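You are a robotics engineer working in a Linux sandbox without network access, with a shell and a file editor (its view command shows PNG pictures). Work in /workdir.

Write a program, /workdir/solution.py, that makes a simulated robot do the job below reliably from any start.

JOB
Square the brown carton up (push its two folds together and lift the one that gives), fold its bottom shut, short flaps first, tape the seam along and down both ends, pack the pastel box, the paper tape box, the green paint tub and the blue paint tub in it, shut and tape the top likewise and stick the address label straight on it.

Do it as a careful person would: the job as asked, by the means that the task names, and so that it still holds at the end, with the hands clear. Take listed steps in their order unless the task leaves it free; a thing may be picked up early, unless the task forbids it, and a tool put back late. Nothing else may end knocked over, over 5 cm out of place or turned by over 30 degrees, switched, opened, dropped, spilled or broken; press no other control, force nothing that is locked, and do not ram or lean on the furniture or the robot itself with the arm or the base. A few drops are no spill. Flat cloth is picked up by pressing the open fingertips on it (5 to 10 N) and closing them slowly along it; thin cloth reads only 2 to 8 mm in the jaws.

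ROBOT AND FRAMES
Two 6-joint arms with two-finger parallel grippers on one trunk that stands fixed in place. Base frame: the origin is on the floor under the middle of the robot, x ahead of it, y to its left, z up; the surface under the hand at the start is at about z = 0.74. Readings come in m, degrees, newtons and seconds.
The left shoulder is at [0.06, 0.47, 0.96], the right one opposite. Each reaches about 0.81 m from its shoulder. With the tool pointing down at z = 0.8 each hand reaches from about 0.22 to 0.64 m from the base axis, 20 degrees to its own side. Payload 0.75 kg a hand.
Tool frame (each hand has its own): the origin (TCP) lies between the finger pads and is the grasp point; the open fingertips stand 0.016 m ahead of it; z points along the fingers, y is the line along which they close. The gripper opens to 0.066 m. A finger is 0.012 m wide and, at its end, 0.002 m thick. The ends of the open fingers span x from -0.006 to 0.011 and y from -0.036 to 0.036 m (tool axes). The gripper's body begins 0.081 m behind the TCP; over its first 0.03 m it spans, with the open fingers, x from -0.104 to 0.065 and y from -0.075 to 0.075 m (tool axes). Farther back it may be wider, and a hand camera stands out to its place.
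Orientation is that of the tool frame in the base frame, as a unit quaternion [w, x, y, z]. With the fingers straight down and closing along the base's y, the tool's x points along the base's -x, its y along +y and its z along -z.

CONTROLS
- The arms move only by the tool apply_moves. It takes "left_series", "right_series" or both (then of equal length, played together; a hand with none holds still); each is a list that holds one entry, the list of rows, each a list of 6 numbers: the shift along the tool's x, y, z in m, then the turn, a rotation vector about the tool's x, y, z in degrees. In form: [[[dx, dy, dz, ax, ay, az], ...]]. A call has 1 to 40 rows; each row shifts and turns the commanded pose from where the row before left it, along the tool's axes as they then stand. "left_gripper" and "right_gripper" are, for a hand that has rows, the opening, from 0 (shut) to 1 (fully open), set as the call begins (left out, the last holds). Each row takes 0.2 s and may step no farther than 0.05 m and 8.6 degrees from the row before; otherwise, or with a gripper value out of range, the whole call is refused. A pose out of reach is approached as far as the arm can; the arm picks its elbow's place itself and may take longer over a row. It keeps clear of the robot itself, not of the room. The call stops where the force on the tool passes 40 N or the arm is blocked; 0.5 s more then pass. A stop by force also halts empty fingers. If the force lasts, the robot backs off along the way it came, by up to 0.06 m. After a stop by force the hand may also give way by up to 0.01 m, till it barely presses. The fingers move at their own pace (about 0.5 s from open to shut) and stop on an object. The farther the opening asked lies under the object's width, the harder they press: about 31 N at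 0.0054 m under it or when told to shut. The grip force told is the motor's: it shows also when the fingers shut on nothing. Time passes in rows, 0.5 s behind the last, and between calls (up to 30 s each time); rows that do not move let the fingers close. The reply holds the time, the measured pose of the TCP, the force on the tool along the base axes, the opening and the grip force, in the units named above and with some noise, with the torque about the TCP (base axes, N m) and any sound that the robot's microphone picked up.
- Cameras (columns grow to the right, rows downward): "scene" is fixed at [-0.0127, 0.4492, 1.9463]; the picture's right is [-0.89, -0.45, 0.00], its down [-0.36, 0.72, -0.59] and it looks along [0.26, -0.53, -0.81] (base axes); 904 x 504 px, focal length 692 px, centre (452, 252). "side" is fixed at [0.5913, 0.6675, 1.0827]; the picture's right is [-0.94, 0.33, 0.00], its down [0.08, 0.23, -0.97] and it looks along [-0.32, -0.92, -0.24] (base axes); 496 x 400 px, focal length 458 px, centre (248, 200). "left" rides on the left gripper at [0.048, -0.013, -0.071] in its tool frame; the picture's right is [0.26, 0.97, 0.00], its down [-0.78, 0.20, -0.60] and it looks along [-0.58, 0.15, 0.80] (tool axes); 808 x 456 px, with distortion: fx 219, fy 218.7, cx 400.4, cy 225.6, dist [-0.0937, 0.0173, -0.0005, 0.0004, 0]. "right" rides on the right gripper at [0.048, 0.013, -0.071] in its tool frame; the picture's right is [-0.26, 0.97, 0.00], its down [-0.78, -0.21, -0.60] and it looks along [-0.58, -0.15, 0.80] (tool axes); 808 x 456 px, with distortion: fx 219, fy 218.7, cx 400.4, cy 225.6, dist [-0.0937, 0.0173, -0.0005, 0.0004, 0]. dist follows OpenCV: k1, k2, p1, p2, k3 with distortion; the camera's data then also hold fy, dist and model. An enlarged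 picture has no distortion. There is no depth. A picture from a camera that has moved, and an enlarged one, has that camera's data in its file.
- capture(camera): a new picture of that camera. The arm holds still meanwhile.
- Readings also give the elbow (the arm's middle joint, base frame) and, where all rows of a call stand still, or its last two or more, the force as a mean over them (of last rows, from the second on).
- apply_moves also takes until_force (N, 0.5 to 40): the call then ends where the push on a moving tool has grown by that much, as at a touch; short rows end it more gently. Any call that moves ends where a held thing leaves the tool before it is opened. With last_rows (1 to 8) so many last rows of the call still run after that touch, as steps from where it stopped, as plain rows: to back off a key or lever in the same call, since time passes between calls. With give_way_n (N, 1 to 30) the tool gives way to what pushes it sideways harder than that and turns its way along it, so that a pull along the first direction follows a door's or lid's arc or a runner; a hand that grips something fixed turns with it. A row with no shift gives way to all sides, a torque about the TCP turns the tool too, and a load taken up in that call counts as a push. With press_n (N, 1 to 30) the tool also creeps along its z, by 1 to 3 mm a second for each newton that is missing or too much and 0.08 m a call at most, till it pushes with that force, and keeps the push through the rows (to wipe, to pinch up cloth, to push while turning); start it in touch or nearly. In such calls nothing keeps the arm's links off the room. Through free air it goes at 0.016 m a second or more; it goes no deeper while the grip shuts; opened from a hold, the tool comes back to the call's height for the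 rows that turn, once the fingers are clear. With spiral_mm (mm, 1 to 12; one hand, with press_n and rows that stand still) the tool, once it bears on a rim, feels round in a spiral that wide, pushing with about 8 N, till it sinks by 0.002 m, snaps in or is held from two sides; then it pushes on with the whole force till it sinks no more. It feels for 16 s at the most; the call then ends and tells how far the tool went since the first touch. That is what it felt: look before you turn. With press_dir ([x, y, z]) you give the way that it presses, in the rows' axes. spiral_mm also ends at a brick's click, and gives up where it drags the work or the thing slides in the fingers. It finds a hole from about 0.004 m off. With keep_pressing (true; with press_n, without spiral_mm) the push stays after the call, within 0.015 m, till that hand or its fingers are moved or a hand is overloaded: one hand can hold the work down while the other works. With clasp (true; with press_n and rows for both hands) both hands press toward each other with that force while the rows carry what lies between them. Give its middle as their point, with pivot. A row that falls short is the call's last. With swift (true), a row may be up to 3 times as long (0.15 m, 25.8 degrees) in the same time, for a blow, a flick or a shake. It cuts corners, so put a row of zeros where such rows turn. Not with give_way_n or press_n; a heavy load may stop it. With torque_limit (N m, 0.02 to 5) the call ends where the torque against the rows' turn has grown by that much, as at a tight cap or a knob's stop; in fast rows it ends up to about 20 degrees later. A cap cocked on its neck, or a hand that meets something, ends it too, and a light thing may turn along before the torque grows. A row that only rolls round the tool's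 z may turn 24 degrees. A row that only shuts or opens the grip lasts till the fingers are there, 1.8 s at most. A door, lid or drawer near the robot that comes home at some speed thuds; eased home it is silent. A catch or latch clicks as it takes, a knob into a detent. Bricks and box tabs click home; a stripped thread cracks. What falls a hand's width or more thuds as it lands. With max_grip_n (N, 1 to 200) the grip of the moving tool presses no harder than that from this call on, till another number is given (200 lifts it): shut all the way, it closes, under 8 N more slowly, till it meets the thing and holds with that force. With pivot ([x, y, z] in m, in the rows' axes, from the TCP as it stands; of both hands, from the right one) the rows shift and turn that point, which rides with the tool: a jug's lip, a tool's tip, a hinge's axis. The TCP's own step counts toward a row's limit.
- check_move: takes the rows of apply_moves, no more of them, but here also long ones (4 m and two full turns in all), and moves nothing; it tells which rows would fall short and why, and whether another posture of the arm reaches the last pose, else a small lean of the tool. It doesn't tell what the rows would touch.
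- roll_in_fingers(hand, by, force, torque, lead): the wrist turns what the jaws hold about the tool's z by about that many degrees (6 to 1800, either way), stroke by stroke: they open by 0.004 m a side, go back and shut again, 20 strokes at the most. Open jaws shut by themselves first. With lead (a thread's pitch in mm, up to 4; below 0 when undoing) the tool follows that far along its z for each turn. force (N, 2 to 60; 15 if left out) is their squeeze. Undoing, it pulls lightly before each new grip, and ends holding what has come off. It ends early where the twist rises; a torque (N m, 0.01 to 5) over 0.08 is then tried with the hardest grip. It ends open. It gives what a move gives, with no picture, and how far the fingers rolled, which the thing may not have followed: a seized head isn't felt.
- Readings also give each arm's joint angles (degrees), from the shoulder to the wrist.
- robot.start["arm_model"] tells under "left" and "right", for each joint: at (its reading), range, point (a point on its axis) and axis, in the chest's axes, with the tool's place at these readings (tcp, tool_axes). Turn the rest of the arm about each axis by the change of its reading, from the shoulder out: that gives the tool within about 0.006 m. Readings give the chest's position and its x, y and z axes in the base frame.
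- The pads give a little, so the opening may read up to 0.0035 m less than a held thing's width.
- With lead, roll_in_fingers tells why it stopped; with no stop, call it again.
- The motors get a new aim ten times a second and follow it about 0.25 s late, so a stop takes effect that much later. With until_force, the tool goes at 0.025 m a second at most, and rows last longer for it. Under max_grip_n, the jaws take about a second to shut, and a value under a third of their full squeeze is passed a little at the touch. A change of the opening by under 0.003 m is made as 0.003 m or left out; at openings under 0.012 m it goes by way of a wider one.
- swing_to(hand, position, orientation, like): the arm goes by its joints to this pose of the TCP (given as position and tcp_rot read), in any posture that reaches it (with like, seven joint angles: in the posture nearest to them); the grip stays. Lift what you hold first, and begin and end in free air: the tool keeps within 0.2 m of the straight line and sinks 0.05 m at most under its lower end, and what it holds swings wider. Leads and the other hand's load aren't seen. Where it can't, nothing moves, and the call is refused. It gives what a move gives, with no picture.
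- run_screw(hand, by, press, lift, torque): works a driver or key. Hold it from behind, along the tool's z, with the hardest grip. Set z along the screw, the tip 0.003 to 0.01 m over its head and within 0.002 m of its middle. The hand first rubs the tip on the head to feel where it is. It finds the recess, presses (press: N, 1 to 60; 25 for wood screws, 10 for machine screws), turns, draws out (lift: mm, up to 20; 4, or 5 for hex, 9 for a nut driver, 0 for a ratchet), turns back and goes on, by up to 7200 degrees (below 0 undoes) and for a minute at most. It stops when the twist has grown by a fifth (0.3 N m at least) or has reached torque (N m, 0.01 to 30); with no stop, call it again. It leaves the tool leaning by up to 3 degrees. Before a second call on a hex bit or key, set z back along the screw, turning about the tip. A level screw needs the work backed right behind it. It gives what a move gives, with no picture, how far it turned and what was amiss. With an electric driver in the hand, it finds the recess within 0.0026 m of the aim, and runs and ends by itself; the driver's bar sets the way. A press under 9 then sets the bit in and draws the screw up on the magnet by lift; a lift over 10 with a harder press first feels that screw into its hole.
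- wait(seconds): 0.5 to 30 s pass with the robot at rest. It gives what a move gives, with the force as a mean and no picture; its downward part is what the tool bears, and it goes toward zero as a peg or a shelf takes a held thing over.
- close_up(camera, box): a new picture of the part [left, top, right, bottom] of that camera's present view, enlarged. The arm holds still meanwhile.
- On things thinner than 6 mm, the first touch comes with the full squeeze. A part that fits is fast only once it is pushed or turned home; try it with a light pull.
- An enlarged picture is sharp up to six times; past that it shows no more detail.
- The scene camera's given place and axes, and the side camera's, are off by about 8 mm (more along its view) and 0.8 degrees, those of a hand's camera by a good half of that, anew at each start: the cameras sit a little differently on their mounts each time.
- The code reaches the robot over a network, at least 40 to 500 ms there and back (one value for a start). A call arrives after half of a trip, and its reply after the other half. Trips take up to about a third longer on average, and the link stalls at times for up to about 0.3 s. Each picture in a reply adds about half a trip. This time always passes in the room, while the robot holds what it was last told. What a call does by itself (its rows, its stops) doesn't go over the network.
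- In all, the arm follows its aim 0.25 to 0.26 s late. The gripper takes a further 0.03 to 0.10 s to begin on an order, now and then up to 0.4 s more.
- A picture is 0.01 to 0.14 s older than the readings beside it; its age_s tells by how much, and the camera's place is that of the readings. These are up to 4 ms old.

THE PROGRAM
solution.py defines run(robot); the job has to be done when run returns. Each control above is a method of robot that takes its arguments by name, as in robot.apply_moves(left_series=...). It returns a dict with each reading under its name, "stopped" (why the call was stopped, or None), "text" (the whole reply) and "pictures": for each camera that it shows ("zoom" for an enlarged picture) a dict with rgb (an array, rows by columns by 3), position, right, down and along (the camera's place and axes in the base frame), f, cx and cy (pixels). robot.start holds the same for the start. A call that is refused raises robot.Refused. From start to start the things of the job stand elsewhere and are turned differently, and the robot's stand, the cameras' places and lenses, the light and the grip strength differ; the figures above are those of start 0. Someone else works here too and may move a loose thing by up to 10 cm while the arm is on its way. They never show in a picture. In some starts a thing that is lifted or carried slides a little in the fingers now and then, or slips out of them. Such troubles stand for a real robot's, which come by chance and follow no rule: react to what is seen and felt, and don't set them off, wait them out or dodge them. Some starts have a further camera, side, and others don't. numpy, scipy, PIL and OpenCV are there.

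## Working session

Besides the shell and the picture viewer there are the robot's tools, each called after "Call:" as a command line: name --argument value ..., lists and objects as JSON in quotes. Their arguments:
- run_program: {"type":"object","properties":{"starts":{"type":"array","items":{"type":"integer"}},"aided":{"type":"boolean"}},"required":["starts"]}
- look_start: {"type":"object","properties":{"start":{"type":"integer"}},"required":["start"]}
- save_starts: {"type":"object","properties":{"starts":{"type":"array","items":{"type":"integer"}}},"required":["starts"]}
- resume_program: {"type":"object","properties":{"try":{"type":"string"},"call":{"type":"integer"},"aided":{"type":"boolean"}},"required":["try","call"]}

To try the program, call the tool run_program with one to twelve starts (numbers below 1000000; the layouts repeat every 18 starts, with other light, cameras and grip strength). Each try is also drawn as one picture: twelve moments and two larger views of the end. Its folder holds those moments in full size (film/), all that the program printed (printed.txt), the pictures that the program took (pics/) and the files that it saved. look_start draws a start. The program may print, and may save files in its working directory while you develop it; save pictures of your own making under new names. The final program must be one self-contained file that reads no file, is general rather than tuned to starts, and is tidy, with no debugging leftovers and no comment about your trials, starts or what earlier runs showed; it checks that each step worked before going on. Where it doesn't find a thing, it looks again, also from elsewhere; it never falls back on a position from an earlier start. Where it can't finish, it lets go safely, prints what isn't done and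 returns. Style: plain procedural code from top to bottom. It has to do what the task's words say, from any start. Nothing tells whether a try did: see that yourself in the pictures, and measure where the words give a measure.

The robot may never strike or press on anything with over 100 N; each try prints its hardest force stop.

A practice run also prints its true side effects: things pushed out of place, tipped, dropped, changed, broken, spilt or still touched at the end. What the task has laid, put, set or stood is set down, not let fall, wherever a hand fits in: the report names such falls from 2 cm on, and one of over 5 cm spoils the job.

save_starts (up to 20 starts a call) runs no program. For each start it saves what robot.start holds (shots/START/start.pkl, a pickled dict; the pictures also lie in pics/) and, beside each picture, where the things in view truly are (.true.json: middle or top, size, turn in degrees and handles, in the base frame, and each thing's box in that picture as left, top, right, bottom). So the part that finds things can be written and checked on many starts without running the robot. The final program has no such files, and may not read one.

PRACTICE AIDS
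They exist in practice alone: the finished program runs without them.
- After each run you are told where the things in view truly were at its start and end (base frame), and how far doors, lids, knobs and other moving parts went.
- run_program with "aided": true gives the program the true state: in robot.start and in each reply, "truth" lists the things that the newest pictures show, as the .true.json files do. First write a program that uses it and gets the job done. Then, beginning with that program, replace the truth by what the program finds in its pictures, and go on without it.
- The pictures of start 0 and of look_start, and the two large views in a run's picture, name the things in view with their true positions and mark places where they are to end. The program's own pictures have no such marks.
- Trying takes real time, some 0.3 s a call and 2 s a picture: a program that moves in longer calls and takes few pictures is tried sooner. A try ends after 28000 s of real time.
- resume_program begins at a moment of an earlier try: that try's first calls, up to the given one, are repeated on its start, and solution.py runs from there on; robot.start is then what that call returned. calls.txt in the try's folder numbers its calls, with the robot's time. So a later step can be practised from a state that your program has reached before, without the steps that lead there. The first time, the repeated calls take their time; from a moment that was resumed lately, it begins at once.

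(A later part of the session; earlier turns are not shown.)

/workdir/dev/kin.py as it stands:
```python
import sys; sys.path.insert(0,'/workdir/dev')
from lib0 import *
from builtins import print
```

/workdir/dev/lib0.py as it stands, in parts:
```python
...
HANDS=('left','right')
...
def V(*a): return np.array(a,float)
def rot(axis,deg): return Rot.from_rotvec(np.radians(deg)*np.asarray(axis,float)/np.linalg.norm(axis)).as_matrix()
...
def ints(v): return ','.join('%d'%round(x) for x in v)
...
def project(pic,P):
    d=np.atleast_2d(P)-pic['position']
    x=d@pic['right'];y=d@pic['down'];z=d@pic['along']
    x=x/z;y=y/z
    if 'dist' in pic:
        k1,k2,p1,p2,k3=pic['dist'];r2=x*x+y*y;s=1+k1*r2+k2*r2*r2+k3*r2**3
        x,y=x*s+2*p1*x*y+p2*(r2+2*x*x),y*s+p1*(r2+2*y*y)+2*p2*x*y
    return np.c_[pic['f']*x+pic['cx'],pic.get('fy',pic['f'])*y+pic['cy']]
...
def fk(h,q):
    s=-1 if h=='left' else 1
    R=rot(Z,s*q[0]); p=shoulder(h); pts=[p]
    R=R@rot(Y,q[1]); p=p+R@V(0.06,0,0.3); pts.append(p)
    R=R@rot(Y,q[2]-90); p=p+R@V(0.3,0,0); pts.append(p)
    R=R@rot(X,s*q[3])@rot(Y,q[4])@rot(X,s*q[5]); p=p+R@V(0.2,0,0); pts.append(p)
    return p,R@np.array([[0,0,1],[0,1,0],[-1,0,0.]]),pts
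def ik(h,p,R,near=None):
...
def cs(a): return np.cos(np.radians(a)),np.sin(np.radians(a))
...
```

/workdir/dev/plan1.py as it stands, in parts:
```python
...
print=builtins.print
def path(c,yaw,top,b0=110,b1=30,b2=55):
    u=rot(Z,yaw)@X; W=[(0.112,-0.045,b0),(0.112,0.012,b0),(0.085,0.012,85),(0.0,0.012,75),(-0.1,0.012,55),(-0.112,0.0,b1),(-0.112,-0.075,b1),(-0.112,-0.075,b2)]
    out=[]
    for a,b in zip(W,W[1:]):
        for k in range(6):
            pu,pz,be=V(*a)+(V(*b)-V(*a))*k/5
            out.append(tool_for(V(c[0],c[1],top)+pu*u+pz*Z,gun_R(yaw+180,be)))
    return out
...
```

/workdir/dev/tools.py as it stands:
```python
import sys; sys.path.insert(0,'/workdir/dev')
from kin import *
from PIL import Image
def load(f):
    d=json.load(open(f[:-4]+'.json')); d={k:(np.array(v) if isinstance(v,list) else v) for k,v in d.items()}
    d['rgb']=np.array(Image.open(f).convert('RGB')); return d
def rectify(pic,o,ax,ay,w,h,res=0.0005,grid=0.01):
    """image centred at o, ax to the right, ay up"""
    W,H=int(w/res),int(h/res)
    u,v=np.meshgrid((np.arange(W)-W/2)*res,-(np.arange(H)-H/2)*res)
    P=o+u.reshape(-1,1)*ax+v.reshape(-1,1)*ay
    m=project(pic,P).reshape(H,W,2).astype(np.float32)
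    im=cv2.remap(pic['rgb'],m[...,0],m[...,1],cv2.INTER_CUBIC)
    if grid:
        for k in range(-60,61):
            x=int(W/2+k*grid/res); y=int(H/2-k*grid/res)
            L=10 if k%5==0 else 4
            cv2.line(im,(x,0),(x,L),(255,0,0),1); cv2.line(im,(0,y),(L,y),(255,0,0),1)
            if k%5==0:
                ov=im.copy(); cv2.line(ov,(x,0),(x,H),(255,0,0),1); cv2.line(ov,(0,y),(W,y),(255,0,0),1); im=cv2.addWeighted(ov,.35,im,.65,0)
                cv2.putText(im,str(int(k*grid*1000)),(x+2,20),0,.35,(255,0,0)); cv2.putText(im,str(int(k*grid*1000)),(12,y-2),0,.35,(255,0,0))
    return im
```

View /workdir/pics/a.png

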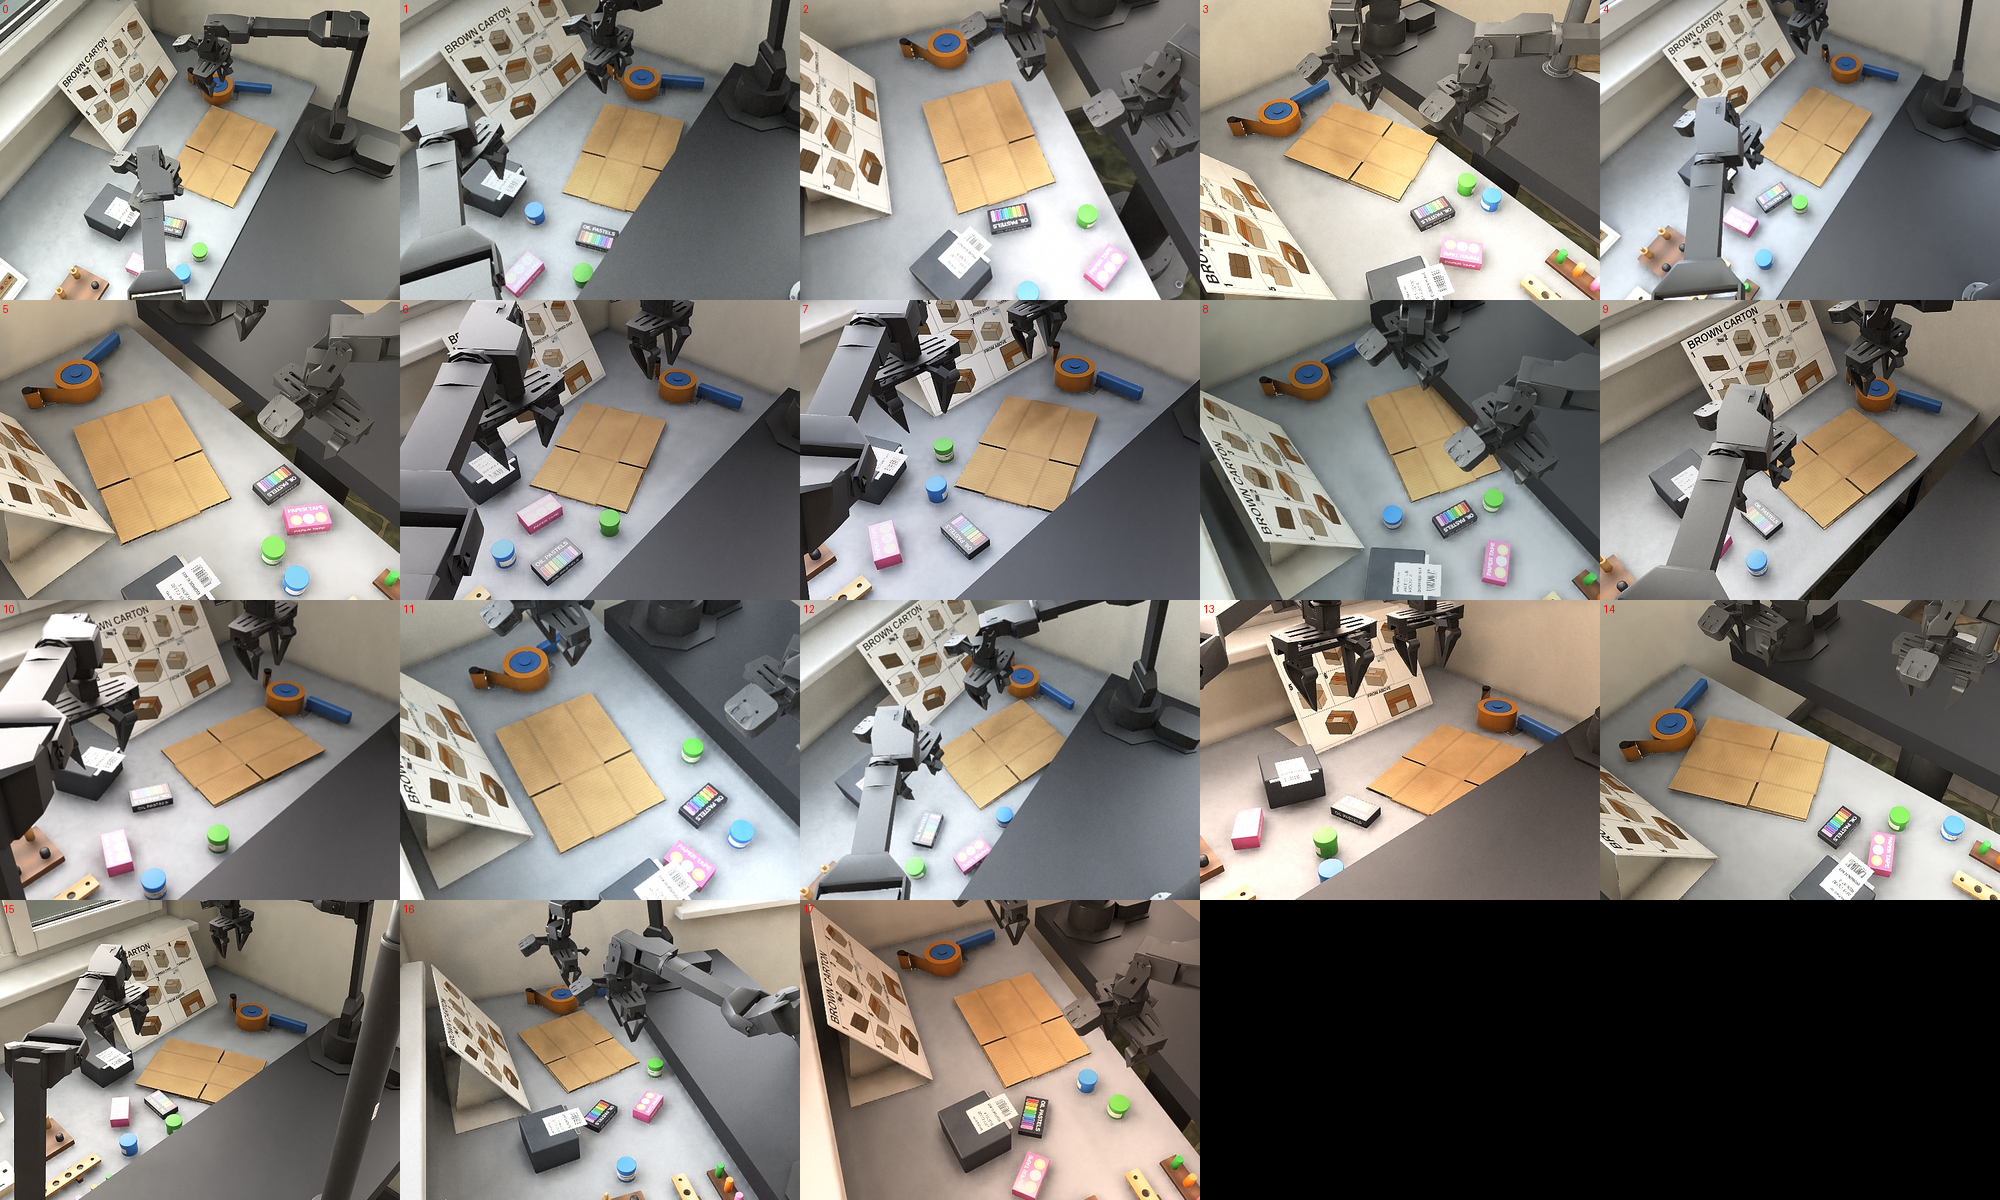

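```bash
cd /workdir
python3 - <<'E'
import sys,pickle,glob; sys.path.insert(0,'dev')
from tools import *
import builtins; print=builtins.print
D=pickle.load(open('runs/020_start7/cal.pkl','rb'))
T={}
for d in D:
    for t in d['truth']: T[t['name']]=t
for n,t in T.items():
    if 'carton' in n: print(n,{k:v for k,v in t.items() if k in('centre','size','yaw','pivot','axis','now','handles','top')})
print(D[0]['pic'])
fs=sorted(glob.glob('runs/020_start7/pics/*_right.png'))[1:]
p=load(fs[1]); c=V(.351,-.136,.75); u=rot(Z,-66.3)@X
im=rectify(p,c+0.07*u,u,np.cross(Z,u),0.42,0.32,0.0005)
p=load(fs[5]); im2=rectify(p,c+0.07*u,u,np.cross(Z,u),0.42,0.32,0.0005)
Image.fromarray(np.hstack([im,im2])).save('pics/a.png')
E
```

```text
brown carton {'centre': [0.351, -0.136, 0.742], 'size': [0.2, 0.101, 0.004], 'yaw': -66.0}
brown carton inside {'top': [0.311, -0.154, 0.813], 'size': [0.188, 0.128], 'yaw': -66.0}
brown carton back wall {'centre': [0.407, -0.264, 0.751], 'axis': [-0.92, -0.4, 0.0], 'pivot': [0.447, -0.356, 0.749], 'now': 178.0}
brown carton back bottom flap {'centre': [0.328, -0.299, 0.751], 'handles': [[0.316, -0.339, 0.751]], 'axis': [0.4, -0.92, 0.0], 'pivot': [0.361, -0.285, 0.751], 'now': 0.0}
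brown carton back top flap {'centre': [0.486, -0.23, 0.751], 'handles': [[0.511, -0.219, 0.751]], 'axis': [-0.4, 0.92, 0.0], 'pivot': [0.454, -0.244, 0.751], 'now': 0.0}
brown carton front bottom flap {'centre': [0.272, -0.17, 0.742], 'handles': [[0.234, -0.152, 0.742]], 'axis': [-0.4, 0.92, 0.0], 'pivot': [0.305, -0.156, 0.742], 'now': 0.0}
brown carton left bottom flap {'centre': [0.264, -0.141, 0.748], 'handles': [[0.248, -0.173, 0.749]], 'axis': [0.4, -0.92, 0.03], 'pivot': [0.297, -0.127, 0.748], 'now': 0.0}
brown carton left wall {'centre': [0.339, -0.108, 0.748], 'axis': [-0.92, -0.4, 0.0], 'pivot': [0.367, -0.173, 0.749], 'now': 2.0}
brown carton front top flap {'centre': [0.431, -0.102, 0.742], 'handles': [[0.456, -0.091, 0.742]], 'axis': [0.4, -0.92, 0.0], 'pivot': [0.398, -0.116, 0.742], 'now': 0.0}
brown carton left top flap {'centre': [0.415, -0.076, 0.748], 'handles': [[0.44, -0.065, 0.748]], 'axis': [-0.4, 0.92, -0.03], 'pivot': [0.382, -0.09, 0.748], 'now': 0.0}
brown carton right top flap {'centre': [0.495, -0.259, 0.744], 'handles': [[0.52, -0.248, 0.744]], 'axis': [0.4, -0.92, 0.03], 'pivot': [0.462, -0.273, 0.744], 'now': -0.0}
brown carton right bottom flap {'centre': [0.344, -0.325, 0.744], 'handles': [[0.31, -0.315, 0.743]], 'axis': [-0.4, 0.92, -0.03], 'pivot': [0.376, -0.311, 0.744], 'now': -0.0}
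{'position': array([ 0.3555, -0.3184,  1.0762]), 'right': array([-0.8551,  0.4257, -0.2958]), 'down': array([0.2054, 0.8022, 0.5607]), 'along': array([ 0.4759,  0.4187, -0.7734]), 'f': 219.0, 'cx': 400.4, 'cy': 225.6, 'fy': 218.7, 'dist': array([-0.0937,  0.0173, -0.0005,  0.0004,  0.    ]), 'model': 'radial', 'age_s': 0.022}
```

View /workdir/pics/a.png

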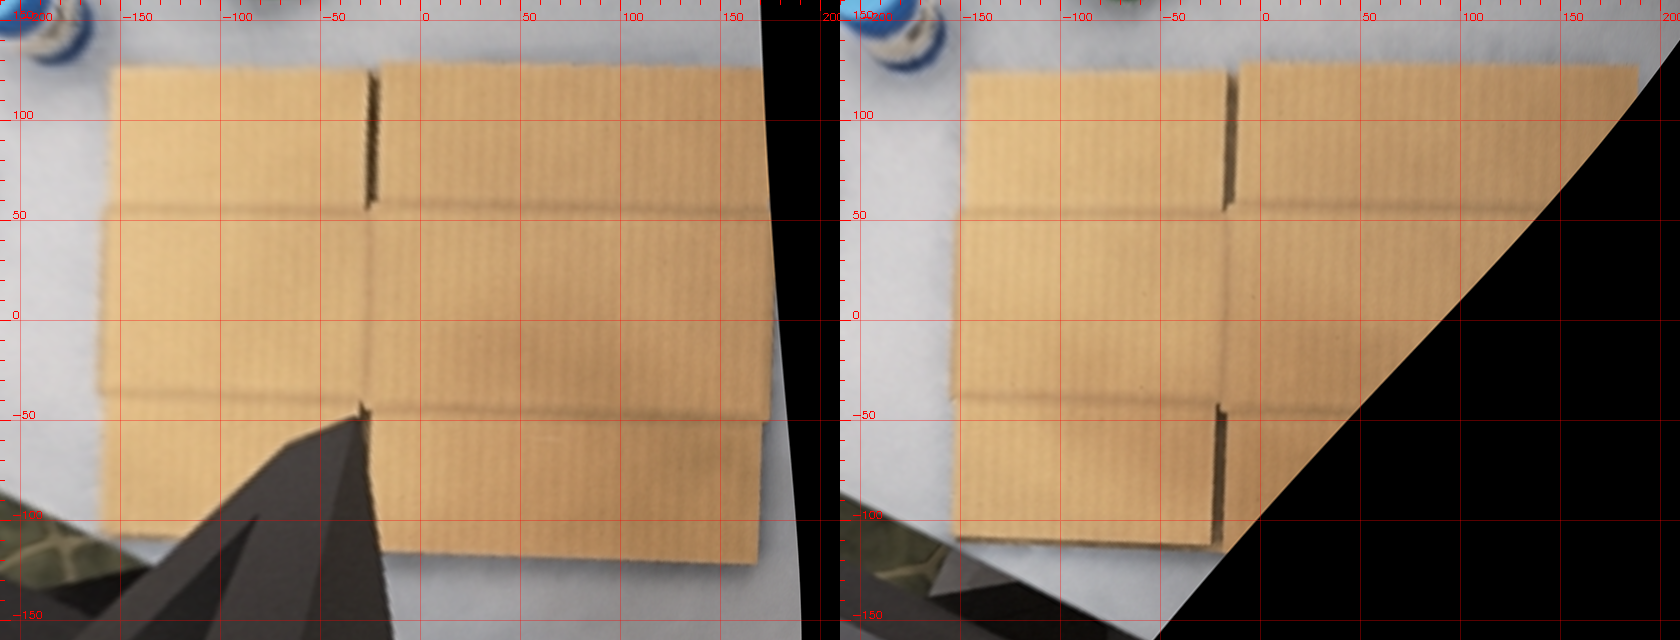

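```bash
cd /workdir; cat > dev/vis0.py <<'E'
import sys,pickle,glob; sys.path.insert(0,'/workdir/dev')
from tools import *
import builtins; print=builtins.print
from scipy.optimize import least_squares
from scipy.ndimage import map_coordinates
HALF=0.0018
def panels(shear,flaps):
    """(corner, side, side, normal) of walls and flaps; x long side, y front to back, z toward the top flaps. flaps: [bottom 4, top 4] front,right,back,left"""
    e=V(*cs(shear),0); C=[-0.1*X-0.07*e,0.1*X-0.07*e,0.1*X+0.07*e,-0.1*X+0.07*e]; out=[]
    for i in range(4):
        a,b=C[i],C[(i+1)%4]; t=(b-a)/np.linalg.norm(b-a); n=np.cross(t,Z); h=0.047 if i%2 else 0.0505
        a=a+HALF*n; b=b+HALF*n
        out.append((a-h*Z,b-a,2*h*Z,n))
        for s,ang in ((-1,flaps[i]),(1,flaps[4+i])):
            co,si=cs(ang)
            out.append((a+0.0025*t+s*h*Z,b-a-0.005*t,0.0703*(s*co*Z-si*n),co*n+s*si*Z))
    return out
def rims(pan,R,p,step=0.012):
    """points along the rims of both faces and their directions"""
    P=[];T=[];K=[]
    for k,(o,a,b,n) in enumerate(pan):
        for s in (-HALF,HALF):
            for q,d in ((o,a),(o+a,b),(o+a+b,-a),(o+b,-b)):
                m=int(round(np.linalg.norm(d)/step)); P.append(q+s*n+d*(np.arange(m)[:,None]+0.5)/m); T.append(np.tile(d/np.linalg.norm(d),(m,1))); K+=[k]*m
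    return np.vstack(P)@R.T+p,np.vstack(T)@R.T,np.array(K)
def tan_of(pic):
    im=cv2.GaussianBlur(pic['rgb'],(0,0),0.7).astype(np.float32)
    tot=im.sum(2); ch=im/(tot[...,None]+1)
    grey=(tot>250)&(tot<740)&(np.abs(ch-1/3).max(2)<0.05)
    w=np.median(im[grey],0); im*=w.mean()/w
    return (im[...,0]-im[...,2])/(im.sum(2)+40),im.mean(2)
def outline(pic,P,T,K):
    uv=project(pic,P); t=project(pic,P+0.001*T)-uv; n=np.c_[t[:,1],-t[:,0]]/(np.linalg.norm(t,axis=1)[:,None]+1e-9)
    d=P-pic['position']; ok=d@pic['along']>0.3*np.linalg.norm(d,axis=1)
    H,W=pic['rgb'].shape[:2]; m=np.zeros((H,W),np.uint8)
    for k in np.unique(K):
        i=(K==k)&ok
        for sl in (slice(0,(K==k).sum()//2),slice((K==k).sum()//2,None)):
            q=uv[K==k][sl][ok[K==k][sl]]
            if len(q)>2: cv2.fillPoly(m,[np.int32(np.clip(q,-3000,3000)*8)],1,shift=3)
    at=lambda q:map_coordinates(m,[q[:,1],q[:,0]],order=0,cval=1)
    a,b=at(uv+2*n),at(uv-2*n); n[a>0]*=-1
    return np.flatnonzero(ok&(a!=b)&(at(uv+5*n)==0)),uv,n,m
def search(tan,lum,uv,n,r):
    s=np.arange(-r-3,r+3.1,0.5); q=uv[:,None]+s[None,:,None]*n[:,None]
    g=lambda im:map_coordinates(im,[q[...,1],q[...,0]],order=1,cval=np.nan)
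    t=np.clip(g(tan),0.0,0.2); l=g(lum)
    k=np.r_[np.ones(6),0,-np.ones(6)]/6
    sc=np.nan_to_num(np.stack([t[:,i:i+13]@k for i in range(len(s)-12)],1))
    sc*=(l[:,12:]>0.55*l[:,:-12])&(l[:,12:]>60)
    i=(sc*(1-0.3*np.abs(s[6:-6])/r)).argmax(1); j=np.arange(len(uv)); i=np.clip(i,1,sc.shape[1]-2)
    a,b,c=sc[j,i-1],sc[j,i],sc[j,i+1]
    off=s[6:-6][i]+0.5*np.clip((a-c)/(2*(a-2*b+c)-1e-9),-.5,.5)
    return off,b>0.06
def moved(pic,x):
    R=Rot.from_rotvec(x[:3]).as_matrix()
    return dict(pic,position=pic['position']+x[3:],right=R@pic['right'],down=R@pic['down'],along=R@pic['along'])
E
cat > dev/cal2.py <<'E'
from vis0 import *
out={}
for run in ('020_start7','020_start4'):
    D=pickle.load(open('/workdir/runs/%s/cal.pkl'%run,'rb')); T={}
    for d in D:
        for t in d['truth']: T[t['name']]=t
    g=lambda n:V(*T['brown carton'+n]['centre'])
    u=(g(' right top flap')+g(' right bottom flap')-g(' left top flap')-g(' left bottom flap'))*V(1,1,0); u/=np.linalg.norm(u)
    R=np.c_[u,Z,np.cross(u,Z)]; p=(g('')+g(' back wall'))/2; p[2]=0.746
    print(R[:,2],p)
    P,Tn,K=rims(panels(2,np.zeros(8)),R,p); ims=[]
    fs=[f for f in sorted(glob.glob('/workdir/runs/%s/pics/*.png'%run)) if ('left' in f or 'right' in f) and '000_' not in f]
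    for d,f in zip(D,fs):
        pic=load(f); assert np.allclose(pic['position'],d['pic']['position'],atol=1e-3)
        tan,lum=tan_of(pic); x=np.zeros(6)
        for r in (35,25,12,6,3,3):
            i,uv,n,m=outline(moved(pic,x),P,Tn,K); off,ok=search(tan,lum,uv[i],n[i],r); i=i[ok]; tgt=uv[i]+off[ok,None]*n[i]
            fit=least_squares(lambda x:np.r_[((project(moved(pic,x),P[i])-tgt)*n[i]).sum(1)/(r/6),x[:3]/0.06,x[3:]/0.015],x,loss='cauchy'); x=fit.x
        cov=np.linalg.inv(fit.jac.T@fit.jac)
        d['obs']=(P[i],tgt,n[i]); d['x']=x
        print(f[-13:-4],'n',len(i),'rms %.2f'%(np.median(np.abs(fit.fun[:-6]))*.5*1.48),'rot',np.round(np.degrees(x[:3]),1),'sh',np.round(x[3:]*1000),'sd',np.round(np.degrees(np.sqrt(np.diag(cov)[:3])).max(),1),np.round(np.sqrt(np.diag(cov)[3:]).max()*1000),ints(np.delete(d['r'][d['h']+'_joint angles'],2))) if run[-1]=='7' else 0
        im=pic['rgb'].copy()
        for q in project(moved(pic,x),P[i]): cv2.circle(im,tuple(np.int32(q)),1,(255,0,0),-1)
        ims.append(cv2.resize(im,(404,228)))
    out[run]=D
    if run[-1]=='7': Image.fromarray(np.vstack([np.hstack(ims[k:k+4]) for k in (0,4,24,28)])).save('/workdir/pics/a.png')
pickle.dump(out,open('/workdir/dev/cal2.pkl','wb'))
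E
cd dev; python3 cal2.py
```

```text
[-0.9166725  -0.39963924  0.        ] [ 0.379 -0.2    0.746]
005_right n 210 rms 0.36 rot [2.1 1.2 1.8] sh [ -6. -10.  -8.] sd 0.5 3.0 37,0,101,-16,72,-37
008_right n 207 rms 0.37 rot [1.  1.4 1.9] sh [ 6. -4. -5.] sd 0.2 2.0 33,-15,114,-1,56,-103
012_right n 165 rms 0.63 rot [ 1.4 -2.4 -0.4] sh [3. 3. 5.] sd 0.3 2.0 -4,-21,143,64,69,-38
016_right n 173 rms 0.45 rot [1.6 1.2 1.7] sh [-4. -2. -0.] sd 0.3 2.0 52,-10,122,1,66,44
019_right n 166 rms 0.39 rot [ 1.7 -0.6  1.4] sh [-10.  -1.  -4.] sd 0.3 2.0 34,-8,105,8,66,-11
023_right n 155 rms 0.34 rot [1.7 1.  1.8] sh [-2. -3. -2.] sd 0.5 4.0 45,-4,102,9,72,-44
026_right n 160 rms 0.38 rot [ 1.5 -0.5  1.7] sh [-5.  0. -0.] sd 0.4 3.0 35,8,88,15,64,50
030_right n 221 rms 0.36 rot [2.2 1.3 1.8] sh [-0. -4. -3.] sd 0.2 1.0 35,-8,115,4,73,-53
034_right n 133 rms 0.41 rot [1.8 1.9 1.6] sh [ 1. -6. -4.] sd 0.4 2.0 42,19,88,-7,80,-120
037_right n 169 rms 0.38 rot [1.9 1.8 1.8] sh [-4. -4. -3.] sd 0.2 1.0 42,27,69,-5,93,-39
041_right n 251 rms 0.36 rot [3.2 1.2 2.1] sh [-2. -8. -6.] sd 0.3 2.0 32,-3,99,2,89,-37
045_right n 94 rms 0.33 rot [1.2 2.9 1.7] sh [ 6. -8.  5.] sd 0.6 3.0 54,-7,124,6,57,-50
048_right n 142 rms 0.41 rot [ 2.3 -1.3  0.7] sh [ 7. -3. -2.] sd 0.2 1.0 -7,1,116,46,70,-112
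052_right n 173 rms 0.37 rot [1.8 1.4 1.8] sh [-2.  5.  6.] sd 1.0 7.0 23,-13,111,-2,91,-3
056_right n 193 rms 0.38 rot [0.6 0.5 1.4] sh [-4. -1. -4.] sd 0.4 2.0 62,19,86,-8,70,144
060_right n 156 rms 0.35 rot [ 2.4 -0.3  1. ] sh [ 7. -3.  1.] sd 0.2 1.0 7,-8,123,38,68,-98
063_right n 207 rms 0.40 rot [1.  0.6 1.2] sh [ 3. -5. -4.] sd 0.2 1.0 21,-17,131,3,40,-98
067_right n 222 rms 0.37 rot [0.7 1.9 2.3] sh [-3. -3. -2.] sd 0.2 1.0 68,25,67,-1,88,26
071_right n 166 rms 0.39 rot [1.3 1.5 1.9] sh [-0. -5. -0.] sd 0.2 2.0 55,-19,123,6,62,-31
074_right n 203 rms 0.35 rot [1.3 1.4 2. ] sh [-1. -2.  0.] sd 0.3 2.0 65,25,68,12,79,55
078_right n 232 rms 0.37 rot [2.4 1.5 2.1] sh [-2. -3.  1.] sd 0.2 1.0 43,2,95,2,86,43
081_right n 213 rms 0.37 rot [0.8 2.7 1.9] sh [ 2. -3.  5.] sd 0.4 2.0 68,13,88,-6,73,57
/086_left n 130 rms 0.54 rot [-0.6  3.1 -2.9] sh [9. 4. 1.] sd 0.2 1.0 63,21,84,4,73,-80
/090_left n 291 rms 0.35 rot [-1.   3.2 -3.3] sh [8. 6. 4.] sd 0.2 2.0 49,4,87,1,90,-27
/094_left n 167 rms 0.55 rot [-2.5 -0.4 -1.8] sh [5. 7. 7.] sd 0.3 2.0 25,3,120,48,53,-3
/097_left n 167 rms 0.25 rot [ 2.2  2.  -0.6] sh [ 6. 13.  5.] sd 0.2 2.0 55,0,111,-39,46,-16
/101_left n 147 rms 0.36 rot [ 0.1  1.9 -2.3] sh [-1.  9.  1.] sd 0.4 2.0 65,25,74,-4,79,54
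/104_left n 199 rms 0.39 rot [ 0.1  3.6 -2.7] sh [7. 4. 5.] sd 0.3 3.0 66,7,92,-1,91,-18
/108_left n 220 rms 0.36 rot [ 3.1  2.3 -0.3] sh [ 8. 10.  3.] sd 0.2 2.0 80,7,103,-44,66,3
/111_left n 208 rms 0.35 rot [ 1.2  1.6 -2. ] sh [5. 8. 1.] sd 0.2 2.0 63,8,95,-9,56,24
/115_left n 180 rms 0.39 rot [ 1.7  2.4 -2.2] sh [4. 6. 4.] sd 0.3 2.0 69,22,80,-11,71,48
/119_left n 173 rms 0.39 rot [ 0.9  3.  -4.7] sh [25. -5. 24.] sd 0.6 6.0 52,13,80,18,73,-123
/122_left n 127 rms 0.36 rot [-1.6  3.6 -3.3] sh [ 8.  3. -2.] sd 0.2 2.0 41,22,77,-1,83,-118
/126_left n 248 rms 0.36 rot [ 0.8  3.8 -2. ] sh [10.  8.  1.] sd 0.2 2.0 57,3,98,-20,73,-27
/129_left n 239 rms 0.38 rot [-0.3  1.  -2.2] sh [ 7. 10.  0.] sd 0.2 2.0 53,-7,113,19,38,51
/133_left n 237 rms 0.37 rot [2.2 0.  0.6] sh [13. 10.  4.] sd 0.2 1.0 57,1,127,-67,17,-26
/136_left n 286 rms 0.36 rot [-3.3 -1.6 -1.1] sh [3. 4. 6.] sd 0.2 2.0 30,-10,128,65,65,-8
/140_left n 162 rms 0.36 rot [ 2.6  2.3 -1.5] sh [ 7. 10.  4.] sd 0.3 2.0 83,10,95,-24,68,56
/143_left n 233 rms 0.36 rot [-2.2  2.  -3.9] sh [11.  5.  2.] sd 0.3 2.0 40,24,63,19,89,-64
/147_left n 194 rms 0.41 rot [ 1.7  1.  -0.9] sh [10.  7.  2.] sd 0.2 2.0 56,8,115,-14,19,-82
/150_left n 179 rms 0.37 rot [ 0.8  0.2 -1.8] sh [7. 6. 2.] sd 0.3 1.0 64,16,96,10,31,-32
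/154_left n 249 rms 0.35 rot [-1.4  0.4 -2.9] sh [2. 7. 4.] sd 0.2 2.0 45,10,88,27,65,23
/157_left n 147 rms 0.29 rot [ 0.3  3.7 -3.1] sh [ 9. 10.  5.] sd 0.5 5.0 51,25,59,-17,92,-29
/160_left n 232 rms 0.32 rot [-0.3  3.9 -2.4] sh [8. 5. 3.] sd 0.2 1.0 55,12,93,-7,83,-37Traceback (most recent call last):
  File "/workdir/dev/cal2.py", line 8, in <module>
    u=(g(' right top flap')+g(' right bottom flap')-g(' left top flap')-g(' left bottom flap'))*V(1,1,0); u/=np.linalg.norm(u)
       ~^^^^^^^^^^^^^^^^^^^
  File "/workdir/dev/cal2.py", line 7, in <lambda>
    g=lambda n:V(*T['brown carton'+n]['centre'])
                  ~^^^^^^^^^^^^^^^^^^
KeyError: 'brown carton right top flap'
```

```bash
cd /workdir/dev; python3 - <<'E'
s=open('cal2.py').read()
s=s.replace("u=(g(' right top flap')+g(' right bottom flap')-g(' left top flap')-g(' left bottom flap'))*V(1,1,0)","u=(g(' back wall')-g(' left wall'))*V(1,1,0)").replace("if run[-1]=='7' else 0","if 0 else 0")
open('cal2.py','w').write(s)
E
python3 cal2.py
cat > cal3.py <<'E'
from vis0 import *
DD=pickle.load(open('/workdir/dev/cal2.pkl','rb'))
def grav(h,q):
    """gravity torque on each joint (sign of the reading), per unit masses"""
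    def U(q):
        p,R,pts=fk(h,q); return 9.81*(0.8*(pts[0][2]+pts[1][2])/2+0.75*(pts[1][2]+pts[2][2])/2+0.75*(pts[2]+0.085*R[:,2]+0.005*R[:,0])[2])
    return np.array([-(U(q+0.01*e)-U(q))/np.radians(0.01) for e in np.eye(6)])
def prep(d):
    h=d['h']; r=d['r']; w,x,y,z=r[h+'_tcp_rot']; p=np.array(r[h+'_position']); R=Rot.from_quat([x,y,z,w]).as_matrix()
    q=ik(h,p,R,np.delete(r[h+'_joint angles'],2)); d['q']=q; d['g']=grav(h,q); d['dq']=q-ik(h,*d['cmd'],q)
    c=d['pic']; d['mount']=(R.T@(c['position']-p),R.T@np.c_[c['right'],c['down'],c['along']])
for run,D in DD.items():
  for h in HANDS:
    E=[d for d in D if d['h']==h and len(d['obs'][0])>100]
    for d in E: prep(d)
    def res(x,full=False):
        out=[]
        for d in E:
            p,R,_=fk(h,d['q']+x[:6]+np.r_[0,x[12:17]]*d['g']+x[17:23]*np.tanh(d['dq']/0.1)+np.r_[0,x[23:28]]*np.tanh(d['g']/0.05))
            m,M=d['mount']; M=R@Rot.from_rotvec(np.radians(x[6:9])).as_matrix()@M
            c=dict(d['pic'],position=p+R@(m+x[9:12]/1000),right=M[:,0],down=M[:,1],along=M[:,2])
            P,t,n=[a[::3] for a in d['obs']]; out.append(((project(c,P)-t)*n).sum(1))
        if full: return [1.48*np.median(np.abs(o)) for o in out]
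        return np.r_[np.concatenate(out),x[:6]/3,x[6:9]/.4,x[9:12]/3,x[12:]/1]
    for name,free in (('off',range(12)),('+compl',range(17)),('+gsign',list(range(17))+list(range(23,28))),('+all',range(28))):
        free=list(free)
        def f(y): x=np.zeros(28); x[free]=y; return res(x)
        y=least_squares(f,np.zeros(len(free)),loss='soft_l1',f_scale=0.5).x; x=np.zeros(28); x[free]=y; r=res(x,True)
        print(run[4:],h[0],name,'rms %.2f max %.1f'%(np.median(r),max(r)),'off',x[:6].round(1),'mnt',x[6:9].round(1),x[9:12].round(0),'c',x[12:17].round(2),*(['dir',x[17:23].round(1)] if name=='+all' else []),*(['gs',x[23:].round(1)] if name in('+all','+gsign') else []))
E
python3 cal3.py
```

```text
[-0.91669596 -0.39958542  0.        ] [ 0.379 -0.2    0.746]
[-1.  0.  0.] [ 0.387 -0.265  0.746]
start7 l off rms 0.65 max 1.0 off [-1.2 -0.2 -0.2  2.6  1.8 -4.2] mnt [-0.  -0.1  0. ] [-1.  2.  0.] c [0. 0. 0. 0. 0.]
start7 l +compl rms 0.66 max 1.1 off [-1.2 -0.1  0.1  2.6  1.8 -4.2] mnt [-0.  -0.1 -0. ] [-0.  2. -0.] c [-0.   -0.09 -0.22  0.04 -0.1 ]
start7 l +gsign rms 0.64 max 1.1 off [-1.2 -0.2  0.   2.6  1.8 -4.2] mnt [-0.  -0.1 -0. ] [-0.  2. -0.] c [ 0.   -0.07 -0.18  0.16 -0.02] gs [-0.   0.  -0.  -0.  -0.1]
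start7 l +all rms 0.64 max 1.1 off [-1.2 -0.1 -0.1  2.6  1.8 -4.2] mnt [-0.  -0.1  0. ] [-0.  2. -0.] c [-0.   -0.04 -0.19  0.12 -0.01] dir [-0.  -0.1 -0.   0.  -0.  -0.1] gs [-0. -0. -0. -0.  0.]
start7 r off rms 0.70 max 1.1 off [-0.9  0.5 -0.3  2.3  0.3 -3. ] mnt [-0.1 -0.2 -0. ] [3. 2. 0.] c [0. 0. 0. 0. 0.]
start7 r +compl rms 0.66 max 0.9 off [-0.9  0.1 -0.5  2.3  0.1 -3. ] mnt [-0.2 -0.2 -0. ] [3. 2. 0.] c [ 0.05  0.14 -0.14 -0.27  0.27]
start7 r +gsign rms 0.63 max 0.9 off [-0.8  0.1 -0.5  2.3  0.1 -2.9] mnt [-0.1 -0.3 -0. ] [3. 3. 0.] c [ 0.05  0.15 -0.02 -0.64  0.02] gs [ 0.  -0.1 -0.   0.1  0.3]
start7 r +all rms 0.62 max 0.9 off [-0.8  0.2 -0.7  2.3  0.1 -3. ] mnt [-0.1 -0.3 -0. ] [3. 3. 0.] c [ 0.04  0.19  0.05 -0.67  0.02] dir [ 0. -0. -0. -0.  0. -0.] gs [ 0.  -0.1 -0.   0.   0.2]
start4 l off rms 0.62 max 0.8 off [-0.4  0.2 -0.3  0.8  0.7  1.3] mnt [-0.1  0.4 -0. ] [ -1.   1. -10.] c [0. 0. 0. 0. 0.]
start4 l +compl rms 0.59 max 1.0 off [-0.4  0.4 -0.3  0.8  0.8  1.3] mnt [-0.1  0.4 -0. ] [ -1.   1. -11.] c [-0.02 -0.03 -0.16 -0.16  1.29]
start4 l +gsign rms 0.57 max 0.9 off [-0.4  0.5 -0.6  0.8  0.8  1.3] mnt [-0.1  0.3 -0. ] [ -0.   1. -11.] c [-0.02  0.05  0.04 -0.12  0.02] gs [ 0.1 -0.1 -0.1 -0.   0.3]
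start4 l +all rms 0.55 max 0.8 off [-0.4  0.6 -0.5  0.8  0.8  1.4] mnt [-0.1  0.3 -0. ] [ -0.   1. -11.] c [-0.03  0.    0.21 -0.1   0.04] dir [ 0.  -0.1  0.   0.   0.   0. ] gs [ 0.1 -0.1 -0.1 -0.1  0.5]
start4 r off rms 0.76 max 1.2 off [-0.7  0.3  0.   1.6 -0.3 -4.4] mnt [-0.2 -0.3 -0. ] [-7. -5.  8.] c [0. 0. 0. 0. 0.]
start4 r +compl rms 0.73 max 1.2 off [-0.7 -0.1  0.2  1.6 -0.3 -4.5] mnt [-0.3 -0.2 -0. ] [-8. -5.  8.] c [ 0.03  0.02  0.06  0.18 -3.95]
start4 r +gsign rms 0.75 max 1.2 off [-0.8 -0.1  0.2  1.6 -0.3 -4.5] mnt [-0.3 -0.2 -0. ] [-8. -5.  9.] c [ 0.03 -0.02  0.07  0.28 -0.01] gs [-0.   0.   0.   0.  -0.6]
start4 r +all rms 0.66 max 1.0 off [-0.8 -0.   0.3  1.6 -0.3 -4.5] mnt [-0.3 -0.2 -0. ] [-8. -5.  9.] c [ 0.03 -0.06 -0.02  0.26  0.  ] dir [ 0.  -0.1 -0.  -0.  -0.   0. ] gs [-0.   0.   0.   0.  -0.6]
```

```bash
cd /workdir
cd dev; cat > cal4.py <<'E'
from vis0 import *
exec(open('cal3.py').read().split('for run,D')[0].split('import *')[1])
from PIL import ImageDraw
M=Image.new('RGB',(1500,800),'white'); dr=ImageDraw.Draw(M)
for ri,(run,D) in enumerate(DD.items()):
  for d in D:
    prep(d); h=d['h']; qc=ik(h,*d['cmd'],d['q']); q0=ik(h,d['cmd'][0]-d['dv'],d['cmd'][1],d['q']); mv=qc-q0
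    for j in range(6):
        x0,y0=(j%3)*500,(j//3)*400
        xv=d['g'][j]*60+(50 if j in(1,2) else 250) if j in (1,2) else 250+mv[j]*25
        x,y=x0+xv,y0+250-d['dq'][j]*90
        col='red' if mv[j]>2.5 else 'blue' if mv[j]<-2.5 else 'orange' if mv[j]>0 else 'cyan'
        (dr.ellipse if h=='left' else dr.rectangle)([x-3,y-3,x+3,y+3],fill=col if ri else None,outline=col)
for j in range(6):
    x0,y0=(j%3)*500,(j//3)*400; dr.rectangle([x0,y0,x0+499,y0+399],outline='black')
    for k in(-1,0,1,2): dr.line([x0,y0+250-90*k,x0+500,y0+250-90*k],fill='grey'); dr.text((x0+2,y0+250-90*k),str(k),fill='black')
    if j in(1,2):
        for k in range(7): dr.text((x0+50+60*k,y0+385),str(k),fill='black')
M.save('/workdir/pics/a.png')
E
python3 cal4.py; cd ..; python3 - <<'E'
import json
print([[t['foot_top_z'][0] for t in json.load(open(f'shots/{s}/pics/000_scene.true.json'))['things'] if t['name']=='brown carton'] for s in range(18)])
E
```

```text
[[0.74], [0.74], [0.74], [0.74], [0.74], [0.74], [0.74], [0.74], [0.74], [0.74], [0.74], [0.74], [0.74], [0.74], [0.74], [], [0.74], [0.74]]
```

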